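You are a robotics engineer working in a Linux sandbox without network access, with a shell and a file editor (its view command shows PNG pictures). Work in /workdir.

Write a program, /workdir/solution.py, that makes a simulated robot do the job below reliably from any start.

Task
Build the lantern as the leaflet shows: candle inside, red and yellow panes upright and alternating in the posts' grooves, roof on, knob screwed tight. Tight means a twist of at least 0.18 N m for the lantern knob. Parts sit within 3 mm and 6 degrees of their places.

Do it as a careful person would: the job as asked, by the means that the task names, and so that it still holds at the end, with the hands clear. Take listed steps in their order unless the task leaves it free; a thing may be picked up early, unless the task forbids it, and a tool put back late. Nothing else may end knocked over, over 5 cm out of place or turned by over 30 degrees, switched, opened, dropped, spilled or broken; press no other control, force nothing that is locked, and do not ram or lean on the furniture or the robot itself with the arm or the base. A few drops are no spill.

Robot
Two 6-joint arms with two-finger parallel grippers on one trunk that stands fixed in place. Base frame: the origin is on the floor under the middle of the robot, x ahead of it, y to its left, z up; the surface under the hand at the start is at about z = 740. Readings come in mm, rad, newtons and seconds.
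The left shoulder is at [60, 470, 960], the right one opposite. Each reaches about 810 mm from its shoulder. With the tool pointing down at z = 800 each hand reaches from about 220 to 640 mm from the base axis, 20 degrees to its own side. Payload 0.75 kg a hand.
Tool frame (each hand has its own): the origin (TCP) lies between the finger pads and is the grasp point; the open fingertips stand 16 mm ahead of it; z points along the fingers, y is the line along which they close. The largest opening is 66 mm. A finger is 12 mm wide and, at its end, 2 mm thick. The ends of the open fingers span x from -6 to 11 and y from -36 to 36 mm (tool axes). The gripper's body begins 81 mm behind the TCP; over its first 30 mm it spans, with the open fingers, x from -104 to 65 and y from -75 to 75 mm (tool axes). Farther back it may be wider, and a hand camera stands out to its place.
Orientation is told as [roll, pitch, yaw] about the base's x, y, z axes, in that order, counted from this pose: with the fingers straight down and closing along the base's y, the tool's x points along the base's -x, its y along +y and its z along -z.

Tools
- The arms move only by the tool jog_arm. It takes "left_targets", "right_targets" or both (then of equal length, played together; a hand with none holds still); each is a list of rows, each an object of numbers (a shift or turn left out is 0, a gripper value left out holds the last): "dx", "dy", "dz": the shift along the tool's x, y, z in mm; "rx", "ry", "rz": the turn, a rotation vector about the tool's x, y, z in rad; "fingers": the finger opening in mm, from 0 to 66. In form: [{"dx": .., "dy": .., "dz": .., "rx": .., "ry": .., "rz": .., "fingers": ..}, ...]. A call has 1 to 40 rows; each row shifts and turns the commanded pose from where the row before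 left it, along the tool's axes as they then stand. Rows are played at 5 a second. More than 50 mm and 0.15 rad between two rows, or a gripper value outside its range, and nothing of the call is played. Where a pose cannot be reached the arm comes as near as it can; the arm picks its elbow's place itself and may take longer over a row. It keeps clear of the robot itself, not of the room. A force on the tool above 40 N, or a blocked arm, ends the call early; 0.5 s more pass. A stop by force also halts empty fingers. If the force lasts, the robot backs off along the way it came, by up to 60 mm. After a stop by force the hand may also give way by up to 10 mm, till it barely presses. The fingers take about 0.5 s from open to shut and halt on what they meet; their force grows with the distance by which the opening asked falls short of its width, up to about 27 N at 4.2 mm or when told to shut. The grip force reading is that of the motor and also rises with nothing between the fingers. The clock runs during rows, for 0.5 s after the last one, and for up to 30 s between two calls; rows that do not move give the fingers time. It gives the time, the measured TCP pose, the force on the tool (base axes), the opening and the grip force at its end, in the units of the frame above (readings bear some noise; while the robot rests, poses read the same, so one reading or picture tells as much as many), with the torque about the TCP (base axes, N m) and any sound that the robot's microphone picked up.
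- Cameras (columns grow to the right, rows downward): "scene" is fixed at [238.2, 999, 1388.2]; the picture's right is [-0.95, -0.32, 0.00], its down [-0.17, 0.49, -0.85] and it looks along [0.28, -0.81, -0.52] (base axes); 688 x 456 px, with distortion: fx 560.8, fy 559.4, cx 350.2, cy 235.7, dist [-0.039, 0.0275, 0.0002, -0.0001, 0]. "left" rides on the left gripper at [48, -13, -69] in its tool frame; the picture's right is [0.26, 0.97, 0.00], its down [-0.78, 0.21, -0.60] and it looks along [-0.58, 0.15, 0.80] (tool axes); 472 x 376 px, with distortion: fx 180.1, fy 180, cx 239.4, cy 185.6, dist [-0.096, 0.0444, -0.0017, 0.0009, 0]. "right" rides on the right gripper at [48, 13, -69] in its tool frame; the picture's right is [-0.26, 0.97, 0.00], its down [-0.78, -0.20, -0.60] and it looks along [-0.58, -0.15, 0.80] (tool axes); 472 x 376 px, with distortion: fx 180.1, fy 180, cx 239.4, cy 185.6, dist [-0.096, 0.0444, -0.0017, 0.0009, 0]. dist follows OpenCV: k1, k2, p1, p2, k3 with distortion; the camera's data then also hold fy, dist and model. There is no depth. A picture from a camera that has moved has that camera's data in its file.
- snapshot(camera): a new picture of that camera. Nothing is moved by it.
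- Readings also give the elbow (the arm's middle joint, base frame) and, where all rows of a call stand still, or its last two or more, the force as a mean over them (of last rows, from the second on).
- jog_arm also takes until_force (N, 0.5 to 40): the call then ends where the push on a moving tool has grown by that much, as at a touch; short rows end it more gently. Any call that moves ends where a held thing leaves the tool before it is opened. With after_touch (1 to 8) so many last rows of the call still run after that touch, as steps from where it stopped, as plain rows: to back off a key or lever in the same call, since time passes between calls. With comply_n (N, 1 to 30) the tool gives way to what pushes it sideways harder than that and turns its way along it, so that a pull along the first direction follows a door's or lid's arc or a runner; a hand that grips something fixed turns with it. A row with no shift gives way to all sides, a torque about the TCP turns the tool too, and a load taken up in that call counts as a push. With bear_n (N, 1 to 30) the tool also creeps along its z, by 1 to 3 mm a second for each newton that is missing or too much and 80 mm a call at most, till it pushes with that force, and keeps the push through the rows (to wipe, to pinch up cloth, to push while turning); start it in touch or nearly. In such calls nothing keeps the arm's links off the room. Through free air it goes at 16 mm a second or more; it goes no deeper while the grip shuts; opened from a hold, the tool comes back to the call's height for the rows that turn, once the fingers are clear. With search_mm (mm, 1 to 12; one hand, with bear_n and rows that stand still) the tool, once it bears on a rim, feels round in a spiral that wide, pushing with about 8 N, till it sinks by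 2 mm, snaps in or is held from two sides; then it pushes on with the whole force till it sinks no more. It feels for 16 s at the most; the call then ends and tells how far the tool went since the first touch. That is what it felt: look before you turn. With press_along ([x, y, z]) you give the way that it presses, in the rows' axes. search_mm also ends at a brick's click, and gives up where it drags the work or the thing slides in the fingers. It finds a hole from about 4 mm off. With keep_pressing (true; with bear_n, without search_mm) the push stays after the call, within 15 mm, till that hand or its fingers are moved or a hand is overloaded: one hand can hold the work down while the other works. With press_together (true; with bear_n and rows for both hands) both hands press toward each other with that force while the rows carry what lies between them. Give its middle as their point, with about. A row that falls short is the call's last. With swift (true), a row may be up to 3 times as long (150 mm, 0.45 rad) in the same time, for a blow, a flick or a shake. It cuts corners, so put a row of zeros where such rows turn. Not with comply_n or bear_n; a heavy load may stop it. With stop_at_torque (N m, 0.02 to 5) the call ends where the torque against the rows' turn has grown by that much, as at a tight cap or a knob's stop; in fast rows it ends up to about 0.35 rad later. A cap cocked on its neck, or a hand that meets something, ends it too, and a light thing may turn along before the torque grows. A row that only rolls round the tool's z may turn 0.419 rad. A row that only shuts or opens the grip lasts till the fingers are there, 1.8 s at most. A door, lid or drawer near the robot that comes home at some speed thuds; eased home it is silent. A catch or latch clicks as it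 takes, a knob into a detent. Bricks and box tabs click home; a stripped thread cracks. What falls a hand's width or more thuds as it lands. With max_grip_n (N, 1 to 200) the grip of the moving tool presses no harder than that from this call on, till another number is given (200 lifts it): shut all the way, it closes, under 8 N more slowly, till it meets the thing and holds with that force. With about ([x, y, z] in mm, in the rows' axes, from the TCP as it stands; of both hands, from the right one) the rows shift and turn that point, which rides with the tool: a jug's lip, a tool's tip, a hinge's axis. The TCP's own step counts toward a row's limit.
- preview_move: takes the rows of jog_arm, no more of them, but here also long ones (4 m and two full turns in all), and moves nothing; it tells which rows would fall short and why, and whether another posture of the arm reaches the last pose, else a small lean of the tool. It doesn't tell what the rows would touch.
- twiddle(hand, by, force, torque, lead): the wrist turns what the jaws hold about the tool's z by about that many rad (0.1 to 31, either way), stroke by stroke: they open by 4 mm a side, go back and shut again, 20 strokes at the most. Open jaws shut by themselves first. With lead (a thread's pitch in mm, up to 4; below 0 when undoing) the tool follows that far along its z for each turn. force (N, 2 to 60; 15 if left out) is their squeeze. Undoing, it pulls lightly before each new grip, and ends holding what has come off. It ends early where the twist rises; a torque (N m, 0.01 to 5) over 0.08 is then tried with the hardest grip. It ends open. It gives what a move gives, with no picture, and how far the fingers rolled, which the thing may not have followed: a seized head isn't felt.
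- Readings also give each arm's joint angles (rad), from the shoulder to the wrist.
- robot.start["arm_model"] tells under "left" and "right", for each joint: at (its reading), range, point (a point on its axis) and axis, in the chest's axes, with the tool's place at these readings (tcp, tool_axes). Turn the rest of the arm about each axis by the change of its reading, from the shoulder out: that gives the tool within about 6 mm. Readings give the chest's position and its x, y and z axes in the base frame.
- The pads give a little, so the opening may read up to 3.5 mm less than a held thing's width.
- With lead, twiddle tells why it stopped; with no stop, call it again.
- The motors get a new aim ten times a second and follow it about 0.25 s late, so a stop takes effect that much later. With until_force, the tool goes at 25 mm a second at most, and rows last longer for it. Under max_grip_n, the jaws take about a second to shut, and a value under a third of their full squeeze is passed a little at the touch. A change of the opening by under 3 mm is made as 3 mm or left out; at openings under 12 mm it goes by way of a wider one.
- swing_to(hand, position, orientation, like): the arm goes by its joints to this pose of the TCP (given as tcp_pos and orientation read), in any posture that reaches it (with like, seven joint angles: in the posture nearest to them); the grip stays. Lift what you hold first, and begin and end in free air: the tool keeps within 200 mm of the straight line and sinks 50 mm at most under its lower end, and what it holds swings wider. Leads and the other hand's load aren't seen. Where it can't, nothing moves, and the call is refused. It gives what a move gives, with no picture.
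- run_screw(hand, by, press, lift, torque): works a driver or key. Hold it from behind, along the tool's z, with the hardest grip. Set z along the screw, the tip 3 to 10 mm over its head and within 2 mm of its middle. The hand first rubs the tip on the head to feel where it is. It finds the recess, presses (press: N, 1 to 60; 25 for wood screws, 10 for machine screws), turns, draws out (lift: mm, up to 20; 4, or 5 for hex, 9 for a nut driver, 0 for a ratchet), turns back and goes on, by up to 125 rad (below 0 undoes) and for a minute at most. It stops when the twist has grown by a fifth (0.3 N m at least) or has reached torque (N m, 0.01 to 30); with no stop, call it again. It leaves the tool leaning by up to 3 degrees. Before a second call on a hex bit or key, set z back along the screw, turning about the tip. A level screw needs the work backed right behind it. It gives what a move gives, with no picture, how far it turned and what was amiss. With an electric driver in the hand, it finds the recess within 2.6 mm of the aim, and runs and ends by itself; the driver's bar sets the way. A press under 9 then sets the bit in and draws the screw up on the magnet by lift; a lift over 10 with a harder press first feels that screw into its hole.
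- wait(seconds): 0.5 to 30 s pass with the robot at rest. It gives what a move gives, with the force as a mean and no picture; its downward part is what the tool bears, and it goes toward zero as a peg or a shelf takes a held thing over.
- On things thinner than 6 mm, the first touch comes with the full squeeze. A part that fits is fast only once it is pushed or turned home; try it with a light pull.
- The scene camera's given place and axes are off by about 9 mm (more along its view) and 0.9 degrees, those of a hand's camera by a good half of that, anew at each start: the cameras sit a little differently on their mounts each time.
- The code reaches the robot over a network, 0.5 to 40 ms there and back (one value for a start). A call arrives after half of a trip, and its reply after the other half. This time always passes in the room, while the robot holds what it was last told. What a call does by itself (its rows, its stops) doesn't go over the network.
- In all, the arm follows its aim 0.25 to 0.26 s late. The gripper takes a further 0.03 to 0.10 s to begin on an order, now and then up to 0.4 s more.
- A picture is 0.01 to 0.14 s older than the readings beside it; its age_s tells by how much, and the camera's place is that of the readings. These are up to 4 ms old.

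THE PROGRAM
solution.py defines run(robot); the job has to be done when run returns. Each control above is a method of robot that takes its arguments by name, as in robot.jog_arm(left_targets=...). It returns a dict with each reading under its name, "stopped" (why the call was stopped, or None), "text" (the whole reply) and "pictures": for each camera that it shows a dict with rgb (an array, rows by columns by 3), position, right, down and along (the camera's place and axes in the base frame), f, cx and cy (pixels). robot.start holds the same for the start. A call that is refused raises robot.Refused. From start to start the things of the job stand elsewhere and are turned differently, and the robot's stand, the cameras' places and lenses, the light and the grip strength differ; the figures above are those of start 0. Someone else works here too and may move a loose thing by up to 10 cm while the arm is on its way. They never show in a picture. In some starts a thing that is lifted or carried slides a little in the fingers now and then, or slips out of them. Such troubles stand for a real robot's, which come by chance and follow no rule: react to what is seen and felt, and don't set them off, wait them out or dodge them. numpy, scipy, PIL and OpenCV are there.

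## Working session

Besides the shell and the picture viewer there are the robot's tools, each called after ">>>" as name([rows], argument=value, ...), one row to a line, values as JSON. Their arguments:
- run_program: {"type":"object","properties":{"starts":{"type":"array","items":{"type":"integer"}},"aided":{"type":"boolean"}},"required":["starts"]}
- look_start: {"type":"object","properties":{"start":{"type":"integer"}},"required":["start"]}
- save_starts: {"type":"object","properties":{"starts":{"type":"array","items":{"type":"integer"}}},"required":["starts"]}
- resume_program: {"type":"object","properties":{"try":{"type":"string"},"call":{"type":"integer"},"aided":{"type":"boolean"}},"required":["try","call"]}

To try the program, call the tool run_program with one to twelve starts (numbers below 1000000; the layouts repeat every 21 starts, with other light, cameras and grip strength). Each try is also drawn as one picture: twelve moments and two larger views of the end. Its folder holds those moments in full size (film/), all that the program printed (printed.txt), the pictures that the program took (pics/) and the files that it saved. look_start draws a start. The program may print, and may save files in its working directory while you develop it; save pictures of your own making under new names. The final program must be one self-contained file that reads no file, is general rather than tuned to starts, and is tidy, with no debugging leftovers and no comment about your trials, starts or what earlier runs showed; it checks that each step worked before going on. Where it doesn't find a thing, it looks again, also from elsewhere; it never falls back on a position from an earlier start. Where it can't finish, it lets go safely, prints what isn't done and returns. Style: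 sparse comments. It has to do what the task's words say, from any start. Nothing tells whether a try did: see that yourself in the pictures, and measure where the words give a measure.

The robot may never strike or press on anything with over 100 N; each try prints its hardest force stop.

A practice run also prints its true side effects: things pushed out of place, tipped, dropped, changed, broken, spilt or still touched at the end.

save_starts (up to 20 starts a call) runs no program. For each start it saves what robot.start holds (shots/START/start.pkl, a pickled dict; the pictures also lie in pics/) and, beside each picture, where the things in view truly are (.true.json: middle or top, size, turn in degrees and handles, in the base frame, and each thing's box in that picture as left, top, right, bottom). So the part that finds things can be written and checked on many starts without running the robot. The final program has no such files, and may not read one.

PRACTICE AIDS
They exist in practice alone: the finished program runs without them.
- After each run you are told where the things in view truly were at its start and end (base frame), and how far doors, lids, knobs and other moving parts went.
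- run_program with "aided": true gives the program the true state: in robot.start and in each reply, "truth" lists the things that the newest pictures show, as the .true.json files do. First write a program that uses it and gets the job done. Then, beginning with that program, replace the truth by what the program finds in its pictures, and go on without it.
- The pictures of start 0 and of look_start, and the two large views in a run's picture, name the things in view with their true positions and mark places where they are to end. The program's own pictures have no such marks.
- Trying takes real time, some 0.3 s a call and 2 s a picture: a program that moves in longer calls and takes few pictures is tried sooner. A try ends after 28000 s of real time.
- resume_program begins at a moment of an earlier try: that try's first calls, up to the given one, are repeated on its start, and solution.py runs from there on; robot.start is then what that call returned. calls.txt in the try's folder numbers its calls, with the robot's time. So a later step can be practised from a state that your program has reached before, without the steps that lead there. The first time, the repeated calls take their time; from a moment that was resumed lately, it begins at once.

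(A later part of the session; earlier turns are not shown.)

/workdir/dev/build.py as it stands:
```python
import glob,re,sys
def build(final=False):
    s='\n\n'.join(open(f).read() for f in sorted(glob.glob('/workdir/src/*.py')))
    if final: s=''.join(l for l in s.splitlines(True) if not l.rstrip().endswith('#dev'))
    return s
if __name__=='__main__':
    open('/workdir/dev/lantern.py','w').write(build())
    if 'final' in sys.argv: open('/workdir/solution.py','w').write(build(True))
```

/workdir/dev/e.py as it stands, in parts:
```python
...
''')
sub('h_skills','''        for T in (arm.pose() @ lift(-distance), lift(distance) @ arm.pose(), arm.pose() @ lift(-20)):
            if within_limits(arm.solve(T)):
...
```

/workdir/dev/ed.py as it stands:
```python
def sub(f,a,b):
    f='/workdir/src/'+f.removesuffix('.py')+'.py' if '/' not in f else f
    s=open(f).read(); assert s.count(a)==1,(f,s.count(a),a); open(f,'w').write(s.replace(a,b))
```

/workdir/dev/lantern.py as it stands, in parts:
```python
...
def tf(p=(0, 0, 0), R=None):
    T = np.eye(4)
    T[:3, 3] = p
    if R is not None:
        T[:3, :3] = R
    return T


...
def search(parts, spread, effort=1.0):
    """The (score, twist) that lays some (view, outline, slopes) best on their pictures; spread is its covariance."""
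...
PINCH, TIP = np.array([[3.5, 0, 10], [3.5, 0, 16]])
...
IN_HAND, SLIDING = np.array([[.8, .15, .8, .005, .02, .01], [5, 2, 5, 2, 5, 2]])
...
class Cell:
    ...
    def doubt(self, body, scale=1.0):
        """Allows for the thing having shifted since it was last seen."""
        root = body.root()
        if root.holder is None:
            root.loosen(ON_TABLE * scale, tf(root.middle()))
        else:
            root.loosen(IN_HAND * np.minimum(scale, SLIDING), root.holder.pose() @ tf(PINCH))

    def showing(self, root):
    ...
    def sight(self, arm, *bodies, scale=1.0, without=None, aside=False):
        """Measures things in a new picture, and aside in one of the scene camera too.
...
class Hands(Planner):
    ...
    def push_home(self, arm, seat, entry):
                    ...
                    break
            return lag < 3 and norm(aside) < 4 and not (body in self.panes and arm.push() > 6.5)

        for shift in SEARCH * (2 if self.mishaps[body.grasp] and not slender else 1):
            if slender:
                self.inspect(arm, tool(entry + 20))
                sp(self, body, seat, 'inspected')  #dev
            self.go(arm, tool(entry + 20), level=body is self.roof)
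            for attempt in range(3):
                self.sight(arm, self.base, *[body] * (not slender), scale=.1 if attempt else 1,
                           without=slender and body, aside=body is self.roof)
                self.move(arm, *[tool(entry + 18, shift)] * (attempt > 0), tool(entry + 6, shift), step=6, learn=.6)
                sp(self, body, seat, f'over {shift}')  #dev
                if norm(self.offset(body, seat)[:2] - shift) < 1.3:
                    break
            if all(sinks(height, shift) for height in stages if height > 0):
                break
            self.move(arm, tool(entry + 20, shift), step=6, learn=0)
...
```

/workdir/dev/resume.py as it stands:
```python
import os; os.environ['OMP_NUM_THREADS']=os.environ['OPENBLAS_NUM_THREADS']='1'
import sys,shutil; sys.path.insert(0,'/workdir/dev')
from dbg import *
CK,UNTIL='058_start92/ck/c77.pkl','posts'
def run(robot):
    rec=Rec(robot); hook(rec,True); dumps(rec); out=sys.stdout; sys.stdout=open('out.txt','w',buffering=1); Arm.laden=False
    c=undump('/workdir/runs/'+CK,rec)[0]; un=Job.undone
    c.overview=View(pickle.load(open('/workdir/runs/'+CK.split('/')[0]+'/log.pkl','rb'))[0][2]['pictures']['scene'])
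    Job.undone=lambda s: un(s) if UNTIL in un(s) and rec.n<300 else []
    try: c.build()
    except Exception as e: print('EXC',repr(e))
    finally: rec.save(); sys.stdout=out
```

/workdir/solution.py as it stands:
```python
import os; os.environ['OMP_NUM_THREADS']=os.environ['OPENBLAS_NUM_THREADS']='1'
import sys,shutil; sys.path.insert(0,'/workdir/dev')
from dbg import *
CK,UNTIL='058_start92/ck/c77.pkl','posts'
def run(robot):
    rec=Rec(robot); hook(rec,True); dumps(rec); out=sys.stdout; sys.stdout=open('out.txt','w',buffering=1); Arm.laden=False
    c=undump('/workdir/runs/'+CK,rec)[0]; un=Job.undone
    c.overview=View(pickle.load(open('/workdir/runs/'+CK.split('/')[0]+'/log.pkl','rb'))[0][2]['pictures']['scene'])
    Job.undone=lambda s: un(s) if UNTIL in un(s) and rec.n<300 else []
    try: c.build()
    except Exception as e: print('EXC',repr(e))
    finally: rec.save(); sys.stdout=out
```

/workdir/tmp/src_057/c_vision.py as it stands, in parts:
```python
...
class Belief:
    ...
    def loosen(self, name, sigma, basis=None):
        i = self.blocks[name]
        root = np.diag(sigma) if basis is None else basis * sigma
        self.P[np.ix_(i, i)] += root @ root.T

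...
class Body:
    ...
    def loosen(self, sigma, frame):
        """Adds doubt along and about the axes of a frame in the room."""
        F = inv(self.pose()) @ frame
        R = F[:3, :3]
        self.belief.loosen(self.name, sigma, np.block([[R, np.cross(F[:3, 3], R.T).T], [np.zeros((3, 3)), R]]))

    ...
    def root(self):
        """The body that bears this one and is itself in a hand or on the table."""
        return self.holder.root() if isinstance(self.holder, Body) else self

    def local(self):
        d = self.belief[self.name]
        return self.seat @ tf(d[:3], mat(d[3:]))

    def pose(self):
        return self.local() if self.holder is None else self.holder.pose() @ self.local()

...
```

```bash
cd /workdir && python3 dev/build.py final; python3 dev/ins.py 059_start92 200 560 | sed 's/  */ /g' | cut -c1-130 | head -90; grep "TROUBLE\|EXC\|^fetch\|seated" runs/059_start92/out.txt
```

```text
fetch post 2 0.3 l0 [488. 493. 769.]
 insp inhand=[ 0.2 1.2 -1.7 0.5 -0.1 -0.7] fit=0.78/59
 over n=17 [-3.3 1.7 19.1] Fz=0.0 | true rad=-4.0 tan=1.0 z=20 yaw=1 tilt=1
 over n=19 [ 2.7 -0. 22.9] Fz=3.5 | true rad=2.0 tan=-1.0 z=24 yaw=1 tilt=1
 over n=21 [ 1. 0.3 22.2] Fz=2.6 | true rad=0.0 tan=-1.0 z=23 yaw=0 tilt=1
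 tried n=22 [ 4.4 0.5 15. ] Fz=13.0 | true rad=2.0 tan=-1.0 z=16 yaw=0 tilt=1
 insp inhand=[-1. 1.3 -2.4 0.2 0.6 -2. ] fit=0.85/59
 over n=29 [-1.3 2.3 20.1] Fz=0.7 | true rad=-0.8 tan=5.0 z=21 yaw=2 tilt=4
 over n=31 [ 2.2 -1. 22.3] Fz=2.8 | true rad=1.0 tan=2.0 z=23 yaw=2 tilt=4
 over n=33 [-1.2 -1.3 21. ] Fz=2.4 | true rad=-1.0 tan=1.0 z=22 yaw=2 tilt=4
 tried n=34 [ 0.8 -0.7 14.5] Fz=11.8 | true rad=0.0 tan=2.0 z=16 yaw=2 tilt=3
 insp inhand=[-1.1 8. -2.6 4.1 0.8 -2.2] fit=0.72/55
 over n=41 [ 0.2 1.4 20.5] Fz=4.3 | true rad=0.0 tan=1.0 z=22 yaw=2 tilt=0
 tried n=42 [-0. 0.8 11.3] Fz=9.7 | true rad=0.0 tan=0.0 z=13 yaw=2 tilt=0
 insp inhand=[-0.2 8. 0.2 3.9 0.2 -2.7] fit=0.68/68
 over n=49 [ 0.2 -0.5 20. ] Fz=2.9 | true rad=0.0 tan=-2.0 z=19 yaw=3 tilt=1
 tried n=50 [ 3.8 -0.4 16.5] Fz=15.5 | true rad=1.0 tan=-2.0 z=16 yaw=3 tilt=2
 insp inhand=[-2.7 8.4 -2.3 4.2 1.6 -2.9] fit=0.74/55
 over n=57 [ 2.2 -1. 20.9] Fz=2.8 | true rad=2.0 tan=-2.0 z=22 yaw=3 tilt=1
 tried n=58 [ 3. -0.8 13.9] Fz=13.3 | true rad=2.0 tan=-2.0 z=16 yaw=3 tilt=1
 insp inhand=[-2.3 7.8 -1.2 4. 1.5 -2.6] fit=0.72/56
 over n=65 [-1.5 -1.2 16.6] Fz=2.3 | true rad=-2.0 tan=-2.0 z=17 yaw=2 tilt=1
 tried n=66 [ 0.4 -0.9 14.9] Fz=13.6 | true rad=-1.0 tan=-2.0 z=16 yaw=2 tilt=1
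 insp inhand=[-2.5 7.9 -1.9 4. 1.6 -3.5] fit=0.77/55
 over n=73 [-0.3 0.4 20.6] Fz=2.4 | true rad=0.0 tan=-1.0 z=22 yaw=3 tilt=0
 tried n=74 [ 2.2 -0.7 13.9] Fz=15.9 | true rad=0.0 tan=-2.0 z=16 yaw=3 tilt=1
fetch post 2 0.3 l0 [489. 493. 769.]
 insp inhand=[-3.4 7.5 -1.6 3.9 2.2 -2.5] fit=0.75/55
 over n=83 [-0.3 0.6 20.6] Fz=2.3 | true rad=1.0 tan=0.0 z=20 yaw=2 tilt=2
 tried n=84 [ 3.3 -0. 16. ] Fz=13.8 | true rad=3.0 tan=-1.0 z=16 yaw=2 tilt=1
 insp inhand=[-1.7 9.5 -3. 5. 1.3 -4.5] fit=0.75/66
 over n=91 [ 0.7 -0.1 19.7] Fz=3.1 | true rad=0.0 tan=-1.0 z=21 yaw=4 tilt=1
 tried n=92 [ 2.1 -0.9 12.2] Fz=13.9 | true rad=1.0 tan=-1.0 z=14 yaw=4 tilt=1
 insp inhand=[-2.3 10.7 -2.8 5.6 1.5 -4. ] fit=0.71/54
 over n=99 [ 0.4 -0.6 20.8] Fz=2.1 | true rad=1.0 tan=1.0 z=21 yaw=4 tilt=1
 over n=101 [-0.6 1.9 19.4] Fz=2.9 | true rad=0.1 tan=3.0 z=20 yaw=4 tilt=2
 tried n=102 [ 2.5 1.1 15.1] Fz=15.0 | true rad=1.0 tan=2.0 z=16 yaw=4 tilt=2
 insp inhand=[-2.2 16.1 -4.3 8.2 1.4 -3. ] fit=0.68/52
 over n=109 [-1.2 -2.9 18.1] Fz=2.5 | true rad=-0.9 tan=-4.0 z=21 yaw=3 tilt=1
 over n=111 [ 0. -1. 20.6] Fz=2.2 | true rad=0.1 tan=-3.0 z=23 yaw=3 tilt=0
 tried n=112 [-0. -1.6 13.5] Fz=10.7 | true rad=-0.9 tan=-3.0 z=16 yaw=3 tilt=0
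 insp inhand=[-0.4 23.4 -5.1 12.1 0.5 -4. ] fit=0.75/55
 over n=119 [ 0.3 -0.9 18.2] Fz=3.0 | true rad=1.0 tan=-2.0 z=21 yaw=4 tilt=1
 over n=121 [ 2. 1.6 20.4] Fz=3.7 | true rad=2.0 tan=0.0 z=23 yaw=4 tilt=1
 over n=123 [ 0.8 -0.8 20.8] Fz=2.5 | true rad=1.0 tan=-2.0 z=23 yaw=4 tilt=1
 tried n=124 [ 2.8 -1. 13.3] Fz=12.4 | true rad=2.0 tan=-2.0 z=16 yaw=4 tilt=1
 insp inhand=[-1.5 23.8 -4.6 12.5 1.2 -4.5] fit=0.70/57
 over n=131 [-2.6 0. 20.1] Fz=3.4 | true rad=-2.0 tan=-1.0 z=22 yaw=4 tilt=1
 tried n=132 [ 0.6 -1.1 13.5] Fz=13.7 | true rad=-1.0 tan=-1.0 z=16 yaw=5 tilt=2
 insp inhand=[-2.7 24.6 -4. 13. 1.9 -4.3] fit=0.66/48
 over n=139 [-1. -1.2 17.9] Fz=3.1 | true rad=-1.0 tan=-2.0 z=19 yaw=5 tilt=1
 over n=141 [-0.7 -0.4 18.3] Fz=1.1 | true rad=0.0 tan=-2.0 z=20 yaw=5 tilt=1
 tried n=142 [ 0.8 -0.5 12.1] Fz=10.8 | true rad=1.0 tan=-1.0 z=14 yaw=5 tilt=1
fetch post 2 0.2 l0 [489. 493. 769.]
 insp inhand=[-2.4 25.9 -4.5 13.5 1.7 -4.7] fit=0.67/49
 over n=151 [ 1. 0.4 21.6] Fz=3.7 | true rad=1.0 tan=-1.0 z=24 yaw=5 tilt=0
 tried n=152 [ 0.5 -0.3 11.3] Fz=10.2 | true rad=0.0 tan=-1.0 z=14 yaw=5 tilt=1
 insp inhand=[-2.1 26.4 -3.5 14.1 1.6 -4.4] fit=0.70/44
 over n=159 [-0.4 0.8 17.9] Fz=2.5 | true rad=0.0 tan=0.0 z=20 yaw=5 tilt=0
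 tried n=160 [ 0.7 -0.4 12.3] Fz=10.0 | true rad=0.0 tan=-1.0 z=14 yaw=5 tilt=1
 insp inhand=[-2.3 27.3 -4. 14.3 1.6 -4.4] fit=0.70/44
 over n=167 [ 0.1 1.2 18.6] Fz=3.0 | true rad=0.0 tan=0.0 z=21 yaw=5 tilt=1
 tried n=168 [ 1. 0.7 11.7] Fz=6.2 | true rad=1.0 tan=-1.0 z=14 yaw=5 tilt=1
 tried n=169 [ 2.5 0.2 11. ] Fz=12.7 | true rad=1.0 tan=-1.0 z=14 yaw=5 tilt=1
 insp inhand=[-3. 27.3 -3.2 14.6 2. -3.6] fit=0.76/46
 over n=176 [-0.3 -2.7 19.9] Fz=1.5 | true rad=0.1 tan=-3.0 z=22 yaw=4 tilt=1
fetch post 2 0.3 l0 [488. 493. 769.]
  TROUBLE 75 the post 2 does not go in @mount_post/fit/insert/push_home
fetch post 2 0.3 l0 [489. 493. 769.]
  TROUBLE 143 the post 2 does not go in @mount_post/fit/insert/push_home
fetch post 2 0.2 l0 [489. 493. 769.]
  TROUBLE 205 the post 2 does not go in @mount_post/fit/insert/push_home
fetch post 2 0.1 l0 [489. 493. 769.]
  TROUBLE 275 the post 2 does not go in @mount_post/fit/insert/push_home
fetch post 2 0.3 l0 [489. 493. 769.]
   seated post 2 [ 0.3  0.4 -1.4] 0.84/35
```

```bash
cd /workdir && cat > dev/stat4.py <<'E'
import re,glob,sys,numpy as np
R=[]
for f in sorted(glob.glob('/workdir/runs/0[456]*/out.txt')):
    n=int(f.split('/')[3][:3])
    if n<int(sys.argv[1]): continue
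    name=None; cur=None
    for l in open(f):
        if l.startswith('fetch'): name=l.split()[1]; k=0; tilt=l.split()[4].split('>')[-1] if name=='post' else ''
        if name!='post': continue
        if 'insp inhand' in l:
            v=np.array(re.search(r'\[(.*?)\]',l)[1].split(),float); cur=dict(run=f.split('/')[3],v=v,k=k,ok=0,over=None,h=None,tilt=tilt); k+=1; R.append(cur)
        elif cur and l.strip().startswith('over'): cur['over']=np.array(re.search(r'tip=\[(.*?)\]',l)[1].split(),float); cur['rot']=np.array(re.search(r'rot=\[(.*?)\]',l)[1].split(),float)
        elif cur and l.strip().startswith('tried'): cur['h']=np.array(re.search(r'tip=\[(.*?)\]',l)[1].split(),float)
        elif cur and l.strip().startswith('home'): cur['ok']=1
R=[r for r in R if r['h'] is not None and r['run'][-3:]!='t92']
print(len(R),'first',np.mean([r['ok'] for r in R if r['k']==0]).round(2),'later',np.mean([r['ok'] for r in R if r['k']>0]).round(2))
for nm,fn,bins in (('yaw',lambda r:r['v'][5],[-9,-3,-2,-1,-.4,.4,1,2,3,9]),('over',lambda r:np.hypot(*r['over'][:2]),[0,.5,1,1.3,2,9]),('x',lambda r:r['over'][0],[-9,-1.2,-.6,0,.6,1.2,9]),('y',lambda r:r['over'][1],[-9,-1.2,-.6,0,.6,1.2,9]),('roty',lambda r:r['v'][4],[-9,-1,-.4,.4,1,9]),('h',lambda r:r['over'][2],[0,18,19,20,21,22,30])):
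    x=np.array([fn(r) for r in R]); ok=np.array([r['ok'] for r in R])
    print(nm,[f'{a}..{b}: {ok[(x>=a)&(x<b)].sum()}/{((x>=a)&(x<b)).sum()}' for a,b in zip(bins,bins[1:])])
for r in R:
    if not r['ok'] and len(sys.argv)>2: print(r['run'],r['k'],r['tilt'],r['v'],r['over'],r['h'])
E
python3 dev/stat4.py 43 v | sed 's/  */ /g' | tail -60; grep -n "TENON" src/b_shapes.py; grep -n "^POST\b" -A6 src/b_shapes.py; grep -n "^BASE" -A6 src/b_shapes.py; grep -n "POST_HANDLING" -B3 -A3 src/g_plans.py
```

```text
260 first 0.91 later 0.54
yaw ['-9..-3: 0/0', '-3..-2: 1/4', '-2..-1: 6/13', '-1..-0.4: 39/41', '-0.4..0.4: 123/137', '0.4..1: 45/53', '1..2: 7/10', '2..3: 0/1', '3..9: 1/1']
over ['0..0.5: 31/33', '0.5..1: 115/125', '1..1.3: 55/62', '1.3..2: 15/25', '2..9: 6/15']
x ['-9..-1.2: 4/11', '-1.2..-0.6: 36/37', '-0.6..0: 71/78', '0..0.6: 60/72', '0.6..1.2: 44/50', '1.2..9: 7/12']
y ['-9..-1.2: 8/14', '-1.2..-0.6: 26/33', '-0.6..0: 64/71', '0..0.6: 76/84', '0.6..1.2: 42/47', '1.2..9: 6/11']
roty ['-9..-1: 5/5', '-1..-0.4: 12/14', '-0.4..0.4: 125/140', '0.4..1: 70/86', '1..9: 10/15']
h ['0..18: 6/10', '18..19: 22/26', '19..20: 68/78', '20..21: 87/95', '21..22: 30/36', '22..30: 9/15']
043_start46 0 l0 [-0.8 1.3 -0.1 0. 0.6 -0.9] [ 0.9 -0.7 20.9] [ 4. -0.8 14. ]
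043_start46 1 l0 [-1.3 1.4 -0.1 0. 1. -1.6] [ 1.3 0.2 19.1] [ 3.4 0.1 13.4]
043_start46 2 l0 [-1.2 1.6 0.1 0. 1. -1.8] [ 0.1 0.7 20.1] [ 2.3 0.2 13.5]
043_start46 3 l0 [-1.2 1.5 0.1 0.3 0.9 -1.7] [-2. -2.4 16. ] [ 1.1 -2.4 13.1]
043_start46 4 l0 [-1. 1.5 0.4 0.5 0.8 -1.5] [ 2.5 0.1 22. ] [ 3.3 0.1 13. ]
043_start46 5 l0 [-1.5 1.6 0.3 0.4 1.1 -1.9] [-2.4 -0.9 15.2] [-0.4 -1. 13.2]
043_start46 6 l0 [-0.5 1.5 -0.8 0.6 0.6 -2.2] [ 0.9 -0.4 24. ] [ 0.6 -0.3 12. ]
043_start46 0 l0 [-0.7 2.1 -1.2 0.7 0.7 -2.5] [ 1. -0.3 19. ] [ 2.6 -0.4 13.5]
043_start46 1 l0 [-0.5 1.9 -3. 0.6 0.6 -2.9] [-0. -1.3 18.6] [ 4.1 -1.5 16.1]
043_start63 0 l15 [ 0.2 -1.1 -4.7 -0.9 -0.2 0.4] [-2.1 0.4 20.9] [ 1.4 0.8 20.5]
043_start63 0 l0 [ 0.1 0.1 0.8 -0.1 -0. -0.1] [ 0.3 -1.9 19. ] [-2.7 -2.2 15.5]
043_start70 0 l0 [ 0.5 -0.1 -3.3 0.5 -0.3 0.8] [ 0. 0.8 20.9] [-2.4 -4.6 10.5]
043_start70 1 l0 [ 0.9 2. -6.5 1.9 -0.5 1.4] [-0.3 1.2 19.4] [-0.8 -1.9 7. ]
043_start70 2 l0 [ 1.2 2.5 -13.1 0.9 -0.7 1.3] [-0.5 2.5 19.8] [-2. -4.6 15.6]
043_start93 0 l0 [-0.8 0. 1. 0.2 0.5 -0.1] [ 0.1 -1.3 21. ] [ 1.2 -2.9 15.3]
048_start61 0 l0 [-0.4 0.2 1.7 -0. 0.3 0.3] [-1. 0.7 20.6] [ 3. 0.3 15.4]
048_start97 0 l-15 [-0.3 0.1 1.7 0.3 0.5 0.5] [ 0.1 -0.1 20.5] [ 5. -0.8 16.3]
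048_start97 1 l-15 [-3.2 0.9 1.8 0.8 2.3 0.3] [-2. -2.1 15.3] [ 0.7 -2.2 15.3]
048_start97 0 l15 [ 0. -0.8 -1.7 -1. 0.1 0.7] [ 0.7 -0.5 22.1] [ 3. -3.4 14.8]
053_start38 0 l0 [ -0.6 1.3 -12.2 1.1 0.5 -1.3] [ 0.7 -0.1 19.9] [-0.6 4.1 3.6]
053_start41 0 l-15 [ 1. -0.6 0.6 0.4 0.5 -0. ] [ 0.9 -0.9 22.3] [ 6.2 -1. 15.1]
053_start41 0 l15 [ 1. -1.2 -0.1 -1.3 -0.4 -0.4] [ 1.4 0.3 20.3] [ 1.2 -5.1 13. ]
053_start41 1 l15 [ 1.2 2.8 0.2 1.3 -0.4 0.3] [-0.5 1. 15.5] [ 0.4 -4.1 13.1]
053_start41 2 l15 [0.4 7.6 1.5 5.7 0.6 2.2] [-0.6 1.5 18.8] [ 2.1 -1.9 14.7]
055_start65 0 l0 [-0.9 0.2 1.5 0.2 0.5 0.1] [ 1.5 1.2 22.6] [ 4.7 -0.5 14.9]
055_start65 1 l0 [-1.6 0.3 1.9 0.3 1. 0.5] [ 0.1 -0.8 18.4] [ 2.6 -0.9 15.1]
055_start65 2 l0 [-1.1 0.4 1.9 0.3 0.8 0.9] [ 0.2 1.4 19.9] [ 2.2 1.3 15.1]
055_start65 3 l0 [-1. 0.5 2.1 0.4 0.8 0.8] [-0.1 -2.4 21.1] [ 2.6 -1.7 16.3]
055_start65 0 l0 [-0.2 -0.1 1.2 0.1 0.1 -0.3] [-0.4 -0.7 18.2] [ 0.1 -0.7 14.8]
056_start74 0 l0 [ 0. -0.9 -1.8 -1.9 0.1 -0.1] [-3.8 0.2 24.4] [-3.2 0.2 14.7]
056_start77 0 l0 [-0.9 1.9 -1.1 -0.1 0.5 -0.3] [ 0.2 -0.6 19.8] [-0.3 2.6 13.2]
056_start77 1 l0 [-0.7 -1.7 -0.6 -2.2 0.3 -1.3] [ 0.1 -0.2 21. ] [-0.6 3.3 13.4]
056_start78 0 l0 [-1.2 0.2 0.8 0.4 0.8 -0.9] [ 1.5 -0.7 21.2] [ 1.8 0.4 14.7]
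056_start80 0 l0 [ 0.7 0.9 1.3 0.4 -0.3 0.5] [-1.6 0.5 19.4] [-1.8 6.8 15.6]
056_start80 1 l0 [ 0.4 -3.7 2.5 -2.2 -0.2 1.1] [-2.5 0.1 21.3] [-2.3 5.9 15.9]
058_start100 0 l0 [ 0.7 -0.8 0.5 -0.2 -0.3 0.1] [ 0.4 0.8 21.5] [ 1.2 1. 15.1]
058_start98 0 l0 [-0.3 1.3 -0.9 0.2 0.1 -0.2] [ 0.1 -1. 20.9] [-3.1 -1.9 13.4]
058_start99 0 l0 [-0.4 -0.2 0.7 0. 0.2 -0.2] [-0.6 0.4 19. ] [-4.6 0.7 15.2]
9:TENON, POST_TOP = 14.0, 112.0
33:    Solid(rect(11, 7), 2 - TENON, 0, WOOD), Solid(rect(7.5, 3.5), -TENON, 2 - TENON, WOOD, top=rect(11, 7)))
29:POST = Shape(*[Solid(section, 0, POST_TOP, WOOD) for section in (
30-    [(9, -5.2), (9, 5.2), (0, 10.4), (0, -10.4)], [(0, 10.4), (-2.8, 8.8), (0, 4)], [(0, -4), (-2.8, -8.8), (0, -10.4)],
31-    [(-3.7, -2.5), (-3.7, 2.5), (-6.2, 6.8), (-9, 5.2), (-9, -5.2), (-6.2, -6.8)],
32-    [(0, -4.6), (0, 4.6), (-3.8, 2.5), (-3.8, -2.5)])],
33-    Solid(rect(11, 7), 2 - TENON, 0, WOOD), Solid(rect(7.5, 3.5), -TENON, 2 - TENON, WOOD, top=rect(11, 7)))
34-PANES = {colour: Shape(Solid(rect(PANE_WIDTH, 3), 0, PANE_HEIGHT, colour)) for colour in (RED, YELLOW, ANY)}
35-CANDLE, LYING_CANDLE = [Shape(
19:BASE = Shape(
20-    Solid(ring(100, 6), 0, 5.9, GOLD), Solid(ring(92.9, 6), 5.9, DECK, WOOD),
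21-    *lathe(STEEL, (3, DECK), (3, ROD_TOP), sides=12),
22-    *[Solid(rect(11.7, 7.6, POST_RING), DECK - 1, DECK + .02, BLACK, at=turn(rz(a))) for a in circle(6)])
23-ROOF = Shape(
24-    Solid(ring(104, 6), 9, 12, RED), Solid(ring(104, 6), 12, 38, RED, top=ring(17, 6)),
25-    *lathe(ANY, (17, 33), (17, ROOF_HEIGHT), sides=24, lid=GOLD),
78-    + axis_holds(9, 28, {90: 0, -90: 0, 110: .3, -110: .3, 130: .8, -128: .8, 70: .5, -70: .5, 180: 0}, final=False)
79-    + axis_holds(9, 28, {sign * tilt: 2 for tilt in (60, 80, 100, 120, 140) for sign in (1, -1)}, final=False, short=3.5)
80-    + axis_holds(11, 28, {25: .3, -25: .3, 45: .6, -38: .6}, final=False), 48)
81:POST_HANDLING = Handling(
82-    [Hold((0, 0, POST_TOP - 18), np.pi / 2 + k * SIXTH, tilt, 18, (tilt / 25) ** 2 + (k % 3 > 0))
83-     for k in range(6) for tilt in (0, -15, 15, -30, 30)]
84-    + axis_holds(20, 18, {90: 2, -90: 2, 125: 2, -125: 2}, np.pi / 2 + circle(6), final=False), 1,
```

```bash
cd /workdir/dev && python3 - <<'E'
from ed import *
sub('f_cell',"""            root.loosen(IN_HAND * np.minimum(scale, SLIDING), root.holder.pose() @ tf(PINCH))
""","""            sigma = IN_HAND * np.minimum(scale, SLIDING)
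            if root in self.posts:
                # Its flat faces keep it from twisting in the fingers.
                sigma[3:] *= 1 - root.local()[:3, 2] ** 2
            root.loosen(sigma, root.holder.pose() @ tf(PINCH))
""")
sub('h_skills',"            for attempt in range(3):\n                self.sight(arm, self.base","            for attempt in range(5):\n                self.sight(arm, self.base")
E
cd .. && python3 dev/build.py && grep -n "class Body" -A48 src/c_vision.py; cp dev/resume.py solution.py
```

```text
201:class Body:
202-    """A thing whose pose is that of its holder (None for the room), a seat on it and a small unknown rest."""
203-
204-    def __init__(self, belief, name, shape):
205-        self.belief, self.name, self.shape = belief, name, shape
206-        self.holder = self.seat = self.grasp = self.home = None
207-        self.fit, self.points, self.missing, self.tumbled = 0.0, 0, False, False
208-        self.leans, self.shown_at, self.seen_from = [], [], []
209-
210-    def put(self, holder, seat, sigma=np.zeros(6)):
211-        self.holder, self.seat = holder, seat
212-        self.belief.reset(self.name, sigma)
213-
214-    def loosen(self, sigma, frame):
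215-        """Adds doubt along and about the axes of a frame in the room."""
216-        F = inv(self.pose()) @ frame
217-        R = F[:3, :3]
218-        self.belief.loosen(self.name, sigma, np.block([[R, np.cross(F[:3, 3], R.T).T], [np.zeros((3, 3)), R]]))
219-
220-    def middle(self):
221-        return apply(self.pose(), self.shape.middle)
222-
223-    def root(self):
224-        """The body that bears this one and is itself in a hand or on the table."""
225-        return self.holder.root() if isinstance(self.holder, Body) else self
226-
227-    def local(self):
228-        d = self.belief[self.name]
229-        return self.seat @ tf(d[:3], mat(d[3:]))
230-
231-    def pose(self):
232-        return self.local() if self.holder is None else self.holder.pose() @ self.local()
233-
234-    def names(self):
235-        return [self.name] + ([] if self.holder is None else self.holder.names())
236-
237-    def seen(self, fit=.6, points=12):
238-        return self.fit >= fit and self.points >= points
239-
240-
241-def relative_slopes(belief, camera, body, camera_slopes):
242-    """Twist of the body against the camera, about the body's origin, per unit of each state."""
243-    J = belief.slopes(body.pose, body.names()) - camera_slopes
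244-    J[:3] -= np.cross(camera_slopes[3:].T, body.pose()[:3, 3] - camera.pose()[:3, 3]).T
245-    return J
246-
247-
248-def twist_slopes(view, T, X, pivot=None):
249-    """Pixels per unit of twist of the pose T about its origin or a pivot: points x 2 x 6."""
```

>>> resume_program(try="058_start92", call=77, aided=true)

```text
start 92: the program ran to its end; ended at 506 s after 158 calls; force stops 0; side effects: none; picture: runs/060_start92/film.png
truly, at the start (base frame, mm): lantern base middle [614.0, 88.0, 840.0], turned 76.0 degrees; battery candle middle [466.0, 112.0, 775.0], turned 41.0 degrees; lantern post middle [392.0, 338.0, 811.0], turned -180.0 degrees; lantern post middle [392.0, 283.0, 811.0], turned -180.0 degrees; lantern post middle [392.0, 228.0, 811.0], turned -180.0 degrees; lantern post middle [442.0, 338.0, 811.0], turned -180.0 degrees; lantern post middle [442.0, 283.0, 811.0], turned -180.0 degrees; lantern post middle [442.0, 228.0, 811.0], turned -180.0 degrees; yellow lantern pane middle [469.0, -148.0, 802.0], turned -73.0 degrees; red lantern pane middle [497.0, -237.0, 802.0], turned -73.0 degrees; yellow lantern pane middle [525.0, -325.0, 802.0], turned -73.0 degrees; red lantern pane middle [530.0, -129.0, 802.0], turned -73.0 degrees; yellow lantern pane middle [558.0, -217.0, 802.0], turned -73.0 degrees; red lantern pane middle [586.0, -306.0, 802.0], turned -73.0 degrees; lantern roof middle [622.0, 402.0, 768.0], turned 5.0 degrees; lantern knob middle [417.0, -14.0, 754.0], turned -67.0 degrees
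truly, at the end (base frame, mm): lantern base middle [418.0, 486.0, 840.0], turned 60.0 degrees; battery candle middle [418.0, 485.0, 805.0], turned -70.0 degrees; lantern post middle [454.0, 548.0, 817.0], turned 60.0 degrees; lantern post middle [453.0, 423.0, 817.0], turned -60.0 degrees; lantern post middle [490.0, 485.0, 817.0], turned 0.0 degrees; lantern post middle [382.0, 548.0, 817.0], turned 120.0 degrees; lantern post middle [346.0, 486.0, 817.0], turned -180.0 degrees; lantern post middle [381.0, 424.0, 817.0], turned -120.0 degrees; yellow lantern pane middle [469.0, -148.0, 802.0], turned -73.0 degrees; red lantern pane middle [497.0, -237.0, 802.0], turned -73.0 degrees; yellow lantern pane middle [525.0, -325.0, 802.0], turned -73.0 degrees; red lantern pane middle [530.0, -129.0, 802.0], turned -73.0 degrees; yellow lantern pane middle [558.0, -217.0, 802.0], turned -73.0 degrees; red lantern pane middle [586.0, -306.0, 802.0], turned -73.0 degrees; lantern roof middle [622.0, 402.0, 768.0], turned 5.0 degrees; lantern knob middle [417.0, -14.0, 754.0], turned -67.0 degrees
```

```bash
cd /workdir && python3 dev/build.py final; python3 dev/ins.py 060_start92 200 560 | sed 's/  */ /g' | cut -c1-130 | head -70; grep "TROUBLE\|EXC" runs/060_start92/out.txt; grep "lean\|seated pane\|TROUBLE\|confirm" runs/058_start92/out.txt | tail -22; grep -A6 "TROUBLE 732" runs/058_start92/out.txt | cut -c1-200; grep -B4 "TROUBLE 732" runs/058_start92/out.txt | cut -c1-200
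```

```text
fetch post 2 0.3 l0 [488. 493. 769.]
 insp inhand=[ 0. 1.3 -1.1 0.5 -0. -0. ] fit=0.72/60
 over n=17 [-0.4 2.1 20.7] Fz=2.2 | true rad=-1.0 tan=1.0 z=22 yaw=0 tilt=1
 over n=19 [-0.3 -1.1 20.6] Fz=3.0 | true rad=0.0 tan=-2.0 z=22 yaw=0 tilt=1
 tried n=20 [0.6 0.2 9.2] Fz=2.5 | true rad=0.0 tan=0.0 z=10 yaw=0 tilt=1
 tried n=21 [0.5 0.1 1.6] Fz=1.4 | true rad=0.0 tan=0.0 z=2 yaw=0 tilt=1
 home n=22 [ 0.5 0.1 -1. ] Fz=6.8 | true rad=0.0 tan=0.0 z=0 yaw=0 tilt=1
fetch post 0 0.4 l0 [453. 556. 769.]
 insp inhand=[-0.6 -0.3 0.1 -0.4 0.4 0. ] fit=0.88/61
 over n=41 [-0.6 -0.1 19.6] Fz=3.2 | true rad=-1.2 tan=-0.7 z=21 yaw=0 tilt=0
 tried n=42 [ 0.2 -0.3 7.2] Fz=4.6 | true rad=0.2 tan=-1.0 z=8 yaw=0 tilt=0
 tried n=43 [ 0.3 -0.4 1.1] Fz=3.0 | true rad=0.2 tan=-1.0 z=2 yaw=0 tilt=0
 home n=44 [ 0. -0. -1.4] Fz=8.5 | true rad=-0.3 tan=-0.2 z=0 yaw=0 tilt=0
fetch post 1 0.2 l0 [453. 431. 769.]
 insp inhand=[-0.8 0.7 -0.5 0.1 0.5 -0. ] fit=0.78/58
 over n=63 [-1.1 2.3 20.8] Fz=2.7 | true rad=-1.2 tan=0.7 z=22 yaw=0 tilt=0
 over n=65 [ 2. -1.6 20.4] Fz=3.8 | true rad=2.7 tan=-2.7 z=22 yaw=0 tilt=0
 over n=67 [-1.4 -0.1 19. ] Fz=1.7 | true rad=-1.3 tan=-1.6 z=20 yaw=0 tilt=0
 over n=69 [-0. 2.2 21.5] Fz=2.5 | true rad=0.2 tan=1.0 z=23 yaw=0 tilt=0
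 over n=71 [-1. 0.7 20.4] Fz=3.0 | true rad=-0.8 tan=-0.7 z=22 yaw=0 tilt=0
 tried n=72 [-0.3 0.7 8.7] Fz=3.3 | true rad=0.6 tan=-0.3 z=10 yaw=0 tilt=0
 tried n=73 [0.1 0.8 1.4] Fz=2.7 | true rad=0.6 tan=-0.3 z=3 yaw=0 tilt=0
 home n=74 [-0.6 1.2 -1.8] Fz=7.7 | true rad=0.6 tan=-0.3 z=0 yaw=0 tilt=0
fetch post 3 0.3 l0 [380. 556. 769.]
 insp inhand=[-0.2 -0.2 -0.8 -0. 0.2 -0. ] fit=0.84/62
 over n=93 [ 0.9 -1.5 19.8] Fz=2.6 | true rad=0.9 tan=-1.7 z=21 yaw=-1 tilt=1
 over n=95 [ 1.3 0.3 20.1] Fz=4.3 | true rad=0.6 tan=-0.3 z=21 yaw=0 tilt=1
 over n=97 [ 1.2 1.2 19.6] Fz=0.6 | true rad=1.1 tan=0.5 z=20 yaw=0 tilt=1
 over n=99 [-1. -0.1 20.5] Fz=2.9 | true rad=-0.8 tan=-0.7 z=22 yaw=0 tilt=1
 tried n=100 [-0.6 -6.5 14.8] Fz=14.2 | true rad=-0.9 tan=-2.9 z=16 yaw=0 tilt=1
 insp inhand=[ 0.2 2.7 -1.3 1.6 -0. 0. ] fit=0.87/64
 over n=107 [ 0.8 0.7 19.6] Fz=2.1 | true rad=0.2 tan=1.0 z=21 yaw=0 tilt=0
 tried n=108 [ 0.4 -0.4 8.9] Fz=2.7 | true rad=-0.3 tan=0.2 z=11 yaw=0 tilt=0
 tried n=109 [ 0.4 -0.3 3.1] Fz=2.7 | true rad=-0.3 tan=0.2 z=5 yaw=0 tilt=0
 home n=110 [ 0.4 -0.3 -1.6] Fz=5.9 | true rad=-0.3 tan=0.2 z=0 yaw=0 tilt=0
fetch post 5 0.2 l0 [381. 431. 769.]
 insp inhand=[ 0.9 1.3 -0.7 0.3 -0.5 -0. ] fit=0.82/60
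 over n=129 [-1.6 -1.4 19.1] Fz=3.4 | true rad=-1.5 tan=-2.0 z=21 yaw=0 tilt=0
 over n=131 [ 1. 0.5 19.9] Fz=2.5 | true rad=1.1 tan=-0.5 z=22 yaw=0 tilt=1
 tried n=132 [0.1 0.7 7.2] Fz=2.7 | true rad=-0.3 tan=-0.2 z=9 yaw=0 tilt=0
 tried n=133 [0.4 0.5 2.1] Fz=3.8 | true rad=0.2 tan=-1.0 z=4 yaw=0 tilt=0
 home n=134 [ 0.2 1.2 -1.5] Fz=8.3 | true rad=-0.3 tan=-0.2 z=0 yaw=0 tilt=0
fetch post 4 0.3 l0 [345. 494. 769.]
 insp inhand=[-0.6 0.1 -0.3 0.1 0.4 -0. ] fit=0.84/61
 over n=152 [ 0.7 -0.6 18.1] Fz=3.2 | true rad=0.0 tan=0.0 z=19 yaw=1 tilt=1
 tried n=153 [-0.1 -1.1 8.9] Fz=2.6 | true rad=0.0 tan=-1.0 z=10 yaw=1 tilt=1
 tried n=154 [-0.7 -1.8 2.9] Fz=4.3 | true rad=0.0 tan=-1.0 z=4 yaw=0 tilt=1
 home n=155 [-0.5 -1.8 -1.2] Fz=6.5 | true rad=0.0 tan=-1.0 z=0 yaw=1 tilt=1
  TROUBLE 231 the post 1 does not go in @mount_post/fit/insert/push_home
  TROUBLE 316 the post 1 does not go in @mount_post/fit/insert/push_home
   seated pane 2 [ 0.  -0.   0.3] 0.88/97
    lean [-0.5]
   seated pane 1 [-0.4  0.8  1.1] 0.76/53
    lean [0.7]
   seated pane 0 [-0.4  0.4  1.2] 0.74/58
    lean [4.8 0.7]
  TROUBLE 594 the pane 0 is not where it was @mount_pane/fit/insert
    lean [-0.9  0. ]
    confirm pane 0 0.93/75 [-0.  -1.3  2.7]
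   seated pane 5 [-0.  -0.1  0.6] 0.84/45
    lean [-2.   0.7]
   seated pane 4 [-0.3  0.7  1. ] 0.85/70
    lean [-0.6]
   seated pane 3 [-0.  -0.1  0.8] 0.98/105
    lean [ 0.1 -0.5]
  TROUBLE 732 the knob is not where it was @mount_knob/mount/fit/fetch/take/sight/sight
  TROUBLE 732 the knob is not where it was @mount_knob/mount/fit/fetch/take/sight/sight
    spot knob 0.77@[354. -41.] 0.77@[354. -40.] 0.64@[355. -39.]
    spot knob 0.75@[354. -41.] 0.54@[354. -41.] 0.54@[353. -40.]
    watch base:0.00/0 knob:0.98/45 post r:1.00/75 pane r:1.00/177 []
STEP mount_knob call 741
fetch knob 8.4 r110>l0 [416. 494. 934.]
   shut n=748 t=1438 err=[-0.6  0.1  1.5] w=27.5
STEP mount_knob call 729
fetch knob 10.5 r-100>l0 [416. 493. 934.]
    sight ['knob'] 1.0 [0.]
    sight ['knob'] 5 [0.]
  TROUBLE 732 the knob is not where it was @mount_knob/mount/fit/fetch/take/sight/sight
```

```bash
cd /workdir && python3 dev/build.py && cp dev/probe.py solution.py
```

```text
(no output)
```

>>> run_program(starts=[104,105,111,115,133,156])

```text
start 104: the program ran to its end; ended at 1392 s after 672 calls; force stops 0; side effects: none; picture: runs/061_start104/film.png
truly, at the start (base frame, mm): lantern base middle [610.0, 122.0, 840.0], turned 3.0 degrees; battery candle middle [752.0, -183.0, 775.0], turned -67.0 degrees; lantern post middle [433.0, 392.0, 811.0], turned -176.0 degrees; lantern post middle [437.0, 337.0, 811.0], turned -176.0 degrees; lantern post middle [441.0, 282.0, 811.0], turned -176.0 degrees; lantern post middle [483.0, 396.0, 811.0], turned -176.0 degrees; lantern post middle [487.0, 341.0, 811.0], turned -176.0 degrees; lantern post middle [491.0, 286.0, 811.0], turned -176.0 degrees; yellow lantern pane middle [461.0, -121.0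, 802.0], turned -97.0 degrees; red lantern pane middle [449.0, -213.0, 802.0], turned -97.0 degrees; yellow lantern pane middle [438.0, -305.0, 802.0], turned -97.0 degrees; red lantern pane middle [525.0, -129.0, 802.0], turned -97.0 degrees; yellow lantern pane middle [513.0, -221.0, 802.0], turned -97.0 degrees; red lantern pane middle [501.0, -313.0, 802.0], turned -97.0 degrees; lantern roof middle [639.0, 361.0, 768.0], turned 87.0 degrees; lantern knob middle [611.0, -80.0, 754.0], turned 4.0 degrees
truly, at the end (base frame, mm): lantern base middle [471.0, 135.0, 840.0], turned 23.0 degrees; lantern post middle [479.0, 207.0, 817.0], turned 83.0 degrees; lantern post middle [537.0, 164.0, 817.0], turned 24.0 degrees; lantern post middle [413.0, 178.0, 817.0], turned 144.0 degrees; yellow lantern pane middle [508.0, 185.0, 824.0], turned -36.0 degrees; red lantern pane middle [446.0, 193.0, 824.0], turned -157.0 degrees; lantern roof middle [471.0, 135.0, 900.0], turned 84.0 degrees; lantern knob middle [471.0, 135.0, 948.0], turned -137.0 degrees; post holder middle [462.0, 339.0, 752.0], turned -86.0 degrees
END n=672 t=1391.6 cpu=163

start 105: the program ran to its end; ended at 1122 s after 562 calls; force stops 0; side effects: none; picture: runs/061_start105/film.png
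truly, at the start (base frame, mm): lantern base middle [613.0, 146.0, 840.0], turned -8.0 degrees; battery candle middle [643.0, -92.0, 775.0], turned 0.0 degrees; lantern post middle [364.0, 408.0, 811.0], turned -175.0 degrees; lantern post middle [369.0, 354.0, 811.0], turned -175.0 degrees; lantern post middle [374.0, 299.0, 811.0], turned -175.0 degrees; lantern post middle [413.0, 413.0, 811.0], turned -175.0 degrees; lantern post middle [419.0, 358.0, 811.0], turned -175.0 degrees; lantern post middle [424.0, 304.0, 811.0], turned -175.0 degrees; yellow lantern pane middle [354.0, 11.0, 802.0], turned -82.0 degrees; red lantern pane middle [366.0, -81.0, 802.0], turned -82.0 degrees; yellow lantern pane middle [379.0, -173.0, 802.0], turned -82.0 degrees; red lantern pane middle [417.0, 20.0, 802.0], turned -82.0 degrees; yellow lantern pane middle [430.0, -72.0, 802.0], turned -82.0 degrees; red lantern pane middle [443.0, -164.0, 802.0], turned -82.0 degrees; lantern roof middle [671.0, 443.0, 768.0], turned -77.0 degrees; lantern knob middle [564.0, -122.0, 754.0], turned 33.0 degrees
truly, at the end (base frame, mm): lantern base middle [440.0, 172.0, 840.0], turned -50.0 degrees; lantern post middle [369.0, 159.0, 817.0], turned -170.0 degrees; lantern post middle [486.0, 116.0, 817.0], turned -49.0 degrees; lantern post middle [415.0, 104.0, 817.0], turned -109.0 degrees; yellow lantern pane middle [451.0, 110.0, 824.0], turned 10.0 degrees; red lantern pane middle [393.0, 131.0, 824.0], turned 131.0 degrees; lantern roof middle [440.0, 172.0, 900.0], turned -110.0 degrees; lantern knob middle [440.0, 172.0, 948.0], turned -142.0 degrees; post holder middle [393.0, 356.0, 752.0], turned -85.0 degrees
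  TROUBLE 427 the knob is not where it was @mount_knob/mount/fit/fetch/take/sight/sight
END n=562 t=1122.1 cpu=133

start 111: the program ran to its end; ended at 1652 s after 794 calls; force stops 0; side effects: none; picture: runs/061_start111/film.png
truly, at the start (base frame, mm): lantern base middle [617.0, 137.0, 840.0], turned -11.0 degrees; battery candle middle [437.0, 94.0, 775.0], turned 18.0 degrees; lantern post middle [402.0, 450.0, 811.0], turned -176.0 degrees; lantern post middle [406.0, 395.0, 811.0], turned -176.0 degrees; lantern post middle [410.0, 340.0, 811.0], turned -176.0 degrees; lantern post middle [452.0, 454.0, 811.0], turned -176.0 degrees; lantern post middle [456.0, 399.0, 811.0], turned -176.0 degrees; lantern post middle [460.0, 344.0, 811.0], turned -176.0 degrees; yellow lantern pane middle [415.0, -123.0, 802.0], turned -82.0 degrees; red lantern pane middle [428.0, -215.0, 802.0], turned -82.0 degrees; yellow lantern pane middle [441.0, -307.0, 802.0], turned -82.0 degrees; red lantern pane middle [479.0, -114.0, 802.0], turned -82.0 degrees; yellow lantern pane middle [491.0, -207.0, 802.0], turned -82.0 degrees; red lantern pane middle [504.0, -299.0, 802.0], turned -82.0 degrees; lantern roof middle [715.0, 462.0, 768.0], turned 167.0 degrees; lantern knob middle [432.0, 18.0, 754.0], turned -30.0 degrees
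truly, at the end (base frame, mm): lantern base middle [511.0, 209.0, 840.0], turned 30.0 degrees; lantern post middle [511.0, 137.0, 817.0], turned -90.0 degrees; lantern post middle [449.0, 173.0, 817.0], turned -150.0 degrees; lantern post middle [573.0, 173.0, 817.0], turned -30.0 degrees; red lantern pane middle [479.0, 155.0, 824.0], turned -31.0 degrees; yellow lantern pane middle [542.0, 154.0, 824.0], turned 30.0 degrees; lantern roof middle [511.0, 208.0, 900.0], turned 150.0 degrees; lantern knob middle [511.0, 209.0, 948.0], turned -133.0 degrees; post holder middle [431.0, 397.0, 752.0], turned -86.0 degrees; pane holder middle [462.0, -211.0, 751.0], turned -82.0 degrees
  TROUBLE 493 the pane 2 is not where it was @mount_pane/fit/insert
  TROUBLE 573 the pane 4 is not where it was @mount_pane/fit/insert
  TROUBLE 636 the pane 3 is not where it was @mount_pane/fit/insert
END n=794 t=1652.0 cpu=242

start 115: the program ran to its end; ended at 1518 s after 765 calls; force stops 0; side effects: none; picture: runs/061_start115/film.png
truly, at the start (base frame, mm): lantern base middle [557.0, 245.0, 840.0], turned -25.0 degrees; battery candle middle [630.0, -112.0, 775.0], turned -23.0 degrees; lantern post middle [341.0, 548.0, 811.0], turned 177.0 degrees; lantern post middle [339.0, 493.0, 811.0], turned 177.0 degrees; lantern post middle [336.0, 438.0, 811.0], turned 177.0 degrees; lantern post middle [391.0, 545.0, 811.0], turned 177.0 degrees; lantern post middle [389.0, 490.0, 811.0], turned 177.0 degrees; lantern post middle [386.0, 435.0, 811.0], turned 177.0 degrees; yellow lantern pane middle [393.0, -48.0, 802.0], turned -88.0 degrees; red lantern pane middle [397.0, -141.0, 802.0], turned -88.0 degrees; yellow lantern pane middle [400.0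, -234.0, 802.0], turned -88.0 degrees; red lantern pane middle [457.0, -45.0, 802.0], turned -88.0 degrees; yellow lantern pane middle [460.0, -138.0, 802.0], turned -88.0 degrees; red lantern pane middle [464.0, -231.0, 802.0], turned -88.0 degrees; lantern roof middle [570.0, 497.0, 768.0], turned -173.0 degrees; lantern knob middle [482.0, 46.0, 754.0], turned -175.0 degrees
truly, at the end (base frame, mm): lantern base middle [473.0, 262.0, 840.0], turned 150.0 degrees; lantern post middle [535.0, 226.0, 817.0], turned -31.0 degrees; lantern post middle [473.0, 190.0, 817.0], turned -90.0 degrees; lantern post middle [410.0, 226.0, 817.0], turned -150.0 degrees; yellow lantern pane middle [504.0, 208.0, 824.0], turned 31.0 degrees; red lantern pane middle [442.0, 208.0, 824.0], turned 150.0 degrees; lantern roof middle [473.0, 262.0, 900.0], turned 151.0 degrees; lantern knob middle [473.0, 262.0, 948.0], turned 147.0 degrees; post holder middle [364.0, 491.0, 752.0], turned -93.0 degrees; red red date dish middle [421.0, -836.0, 762.0], turned 2.0 degrees
  TROUBLE 111 the candle does not go in @mount_candle/mount/fit/insert/push_home
  TROUBLE 420 the pane 1 is not where it was @mount_pane/fit/insert
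  TROUBLE 596 the knob is not where it was @mount_knob/mount/fit/fetch/go/moved
END n=765 t=1517.8 cpu=237

start 133: the program ran to its end; ended at 1183 s after 592 calls; force stops 0; side effects: none; picture: runs/061_start133/film.png
truly, at the start (base frame, mm): lantern base middle [632.0, -113.0, 840.0], turned 81.0 degrees; battery candle middle [342.0, -133.0, 775.0], turned 167.0 degrees; lantern post middle [359.0, 394.0, 811.0], turned 176.0 degrees; lantern post middle [355.0, 339.0, 811.0], turned 176.0 degrees; lantern post middle [352.0, 284.0, 811.0], turned 176.0 degrees; lantern post middle [409.0, 390.0, 811.0], turned 176.0 degrees; lantern post middle [405.0, 335.0, 811.0], turned 176.0 degrees; lantern post middle [402.0, 280.0, 811.0], turned 176.0 degrees; yellow lantern pane middle [404.0, -50.0, 802.0], turned -92.0 degrees; red lantern pane middle [401.0, -143.0, 802.0], turned -92.0 degrees; yellow lantern pane middle [399.0, -236.0, 802.0], turned -92.0 degrees; red lantern pane middle [468.0, -52.0, 802.0], turned -92.0 degrees; yellow lantern pane middle [465.0, -145.0, 802.0], turned -92.0 degrees; red lantern pane middle [463.0, -238.0, 802.0], turned -92.0 degrees; lantern roof middle [606.0, 158.0, 768.0], turned -103.0 degrees; lantern knob middle [595.0, -351.0, 754.0], turned 68.0 degrees
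truly, at the end (base frame, mm): lantern base middle [386.0, 125.0, 840.0], turned 89.0 degrees; lantern post middle [324.0, 90.0, 817.0], turned -150.0 degrees; lantern post middle [448.0, 88.0, 817.0], turned -29.0 degrees; lantern post middle [324.0, 161.0, 817.0], turned 149.0 degrees; lantern post middle [386.0, 53.0, 817.0], turned -92.0 degrees; yellow lantern pane middle [324.0, 126.0, 824.0], turned 90.0 degrees; yellow lantern pane middle [417.0, 71.0, 824.0], turned -151.0 degrees; red lantern pane middle [355.0, 71.0, 824.0], turned -30.0 degrees; lantern roof middle [387.0, 125.0, 900.0], turned -151.0 degrees; lantern knob middle [386.0, 125.0, 948.0], turned -165.0 degrees; post holder middle [380.0, 337.0, 752.0], turned -94.0 degrees
END n=592 t=1183.4 cpu=142

start 156: the program ran to its end; ended at 1376 s after 687 calls; force stops 0; side effects: none; picture: runs/061_start156/film.png
truly, at the start (base frame, mm): lantern base middle [578.0, -15.0, 840.0], turned -110.0 degrees; battery candle middle [721.0, -214.0, 775.0], turned -169.0 degrees; lantern post middle [500.0, 284.0, 811.0], turned 180.0 degrees; lantern post middle [500.0, 229.0, 811.0], turned 180.0 degrees; lantern post middle [500.0, 174.0, 811.0], turned 180.0 degrees; lantern post middle [550.0, 283.0, 811.0], turned 180.0 degrees; lantern post middle [550.0, 228.0, 811.0], turned 180.0 degrees; lantern post middle [550.0, 173.0, 811.0], turned 180.0 degrees; yellow lantern pane middle [500.0, -228.0, 802.0], turned -94.0 degrees; red lantern pane middle [493.0, -321.0, 802.0], turned -94.0 degrees; yellow lantern pane middle [486.0, -414.0, 802.0], turned -94.0 degrees; red lantern pane middle [564.0, -233.0, 802.0], turned -94.0 degrees; yellow lantern pane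 middle [557.0, -325.0, 802.0], turned -94.0 degrees; red lantern pane middle [550.0, -418.0, 802.0], turned -94.0 degrees; lantern roof middle [714.0, 258.0, 768.0], turned -83.0 degrees; lantern knob middle [646.0, -256.0, 754.0], turned -55.0 degrees
truly, at the end (base frame, mm): lantern base middle [540.0, 423.0, 840.0], turned -57.0 degrees; lantern roof middle [540.0, 422.0, 900.0], turned -57.0 degrees; lantern knob middle [540.0, 423.0, 948.0], turned -108.0 degrees; pane holder middle [528.0, -323.0, 751.0], turned -94.0 degrees
  TROUBLE 635 the knob is not where it was @tighten/grip_knob/sight/sight
END n=687 t=1376.4 cpu=159
```

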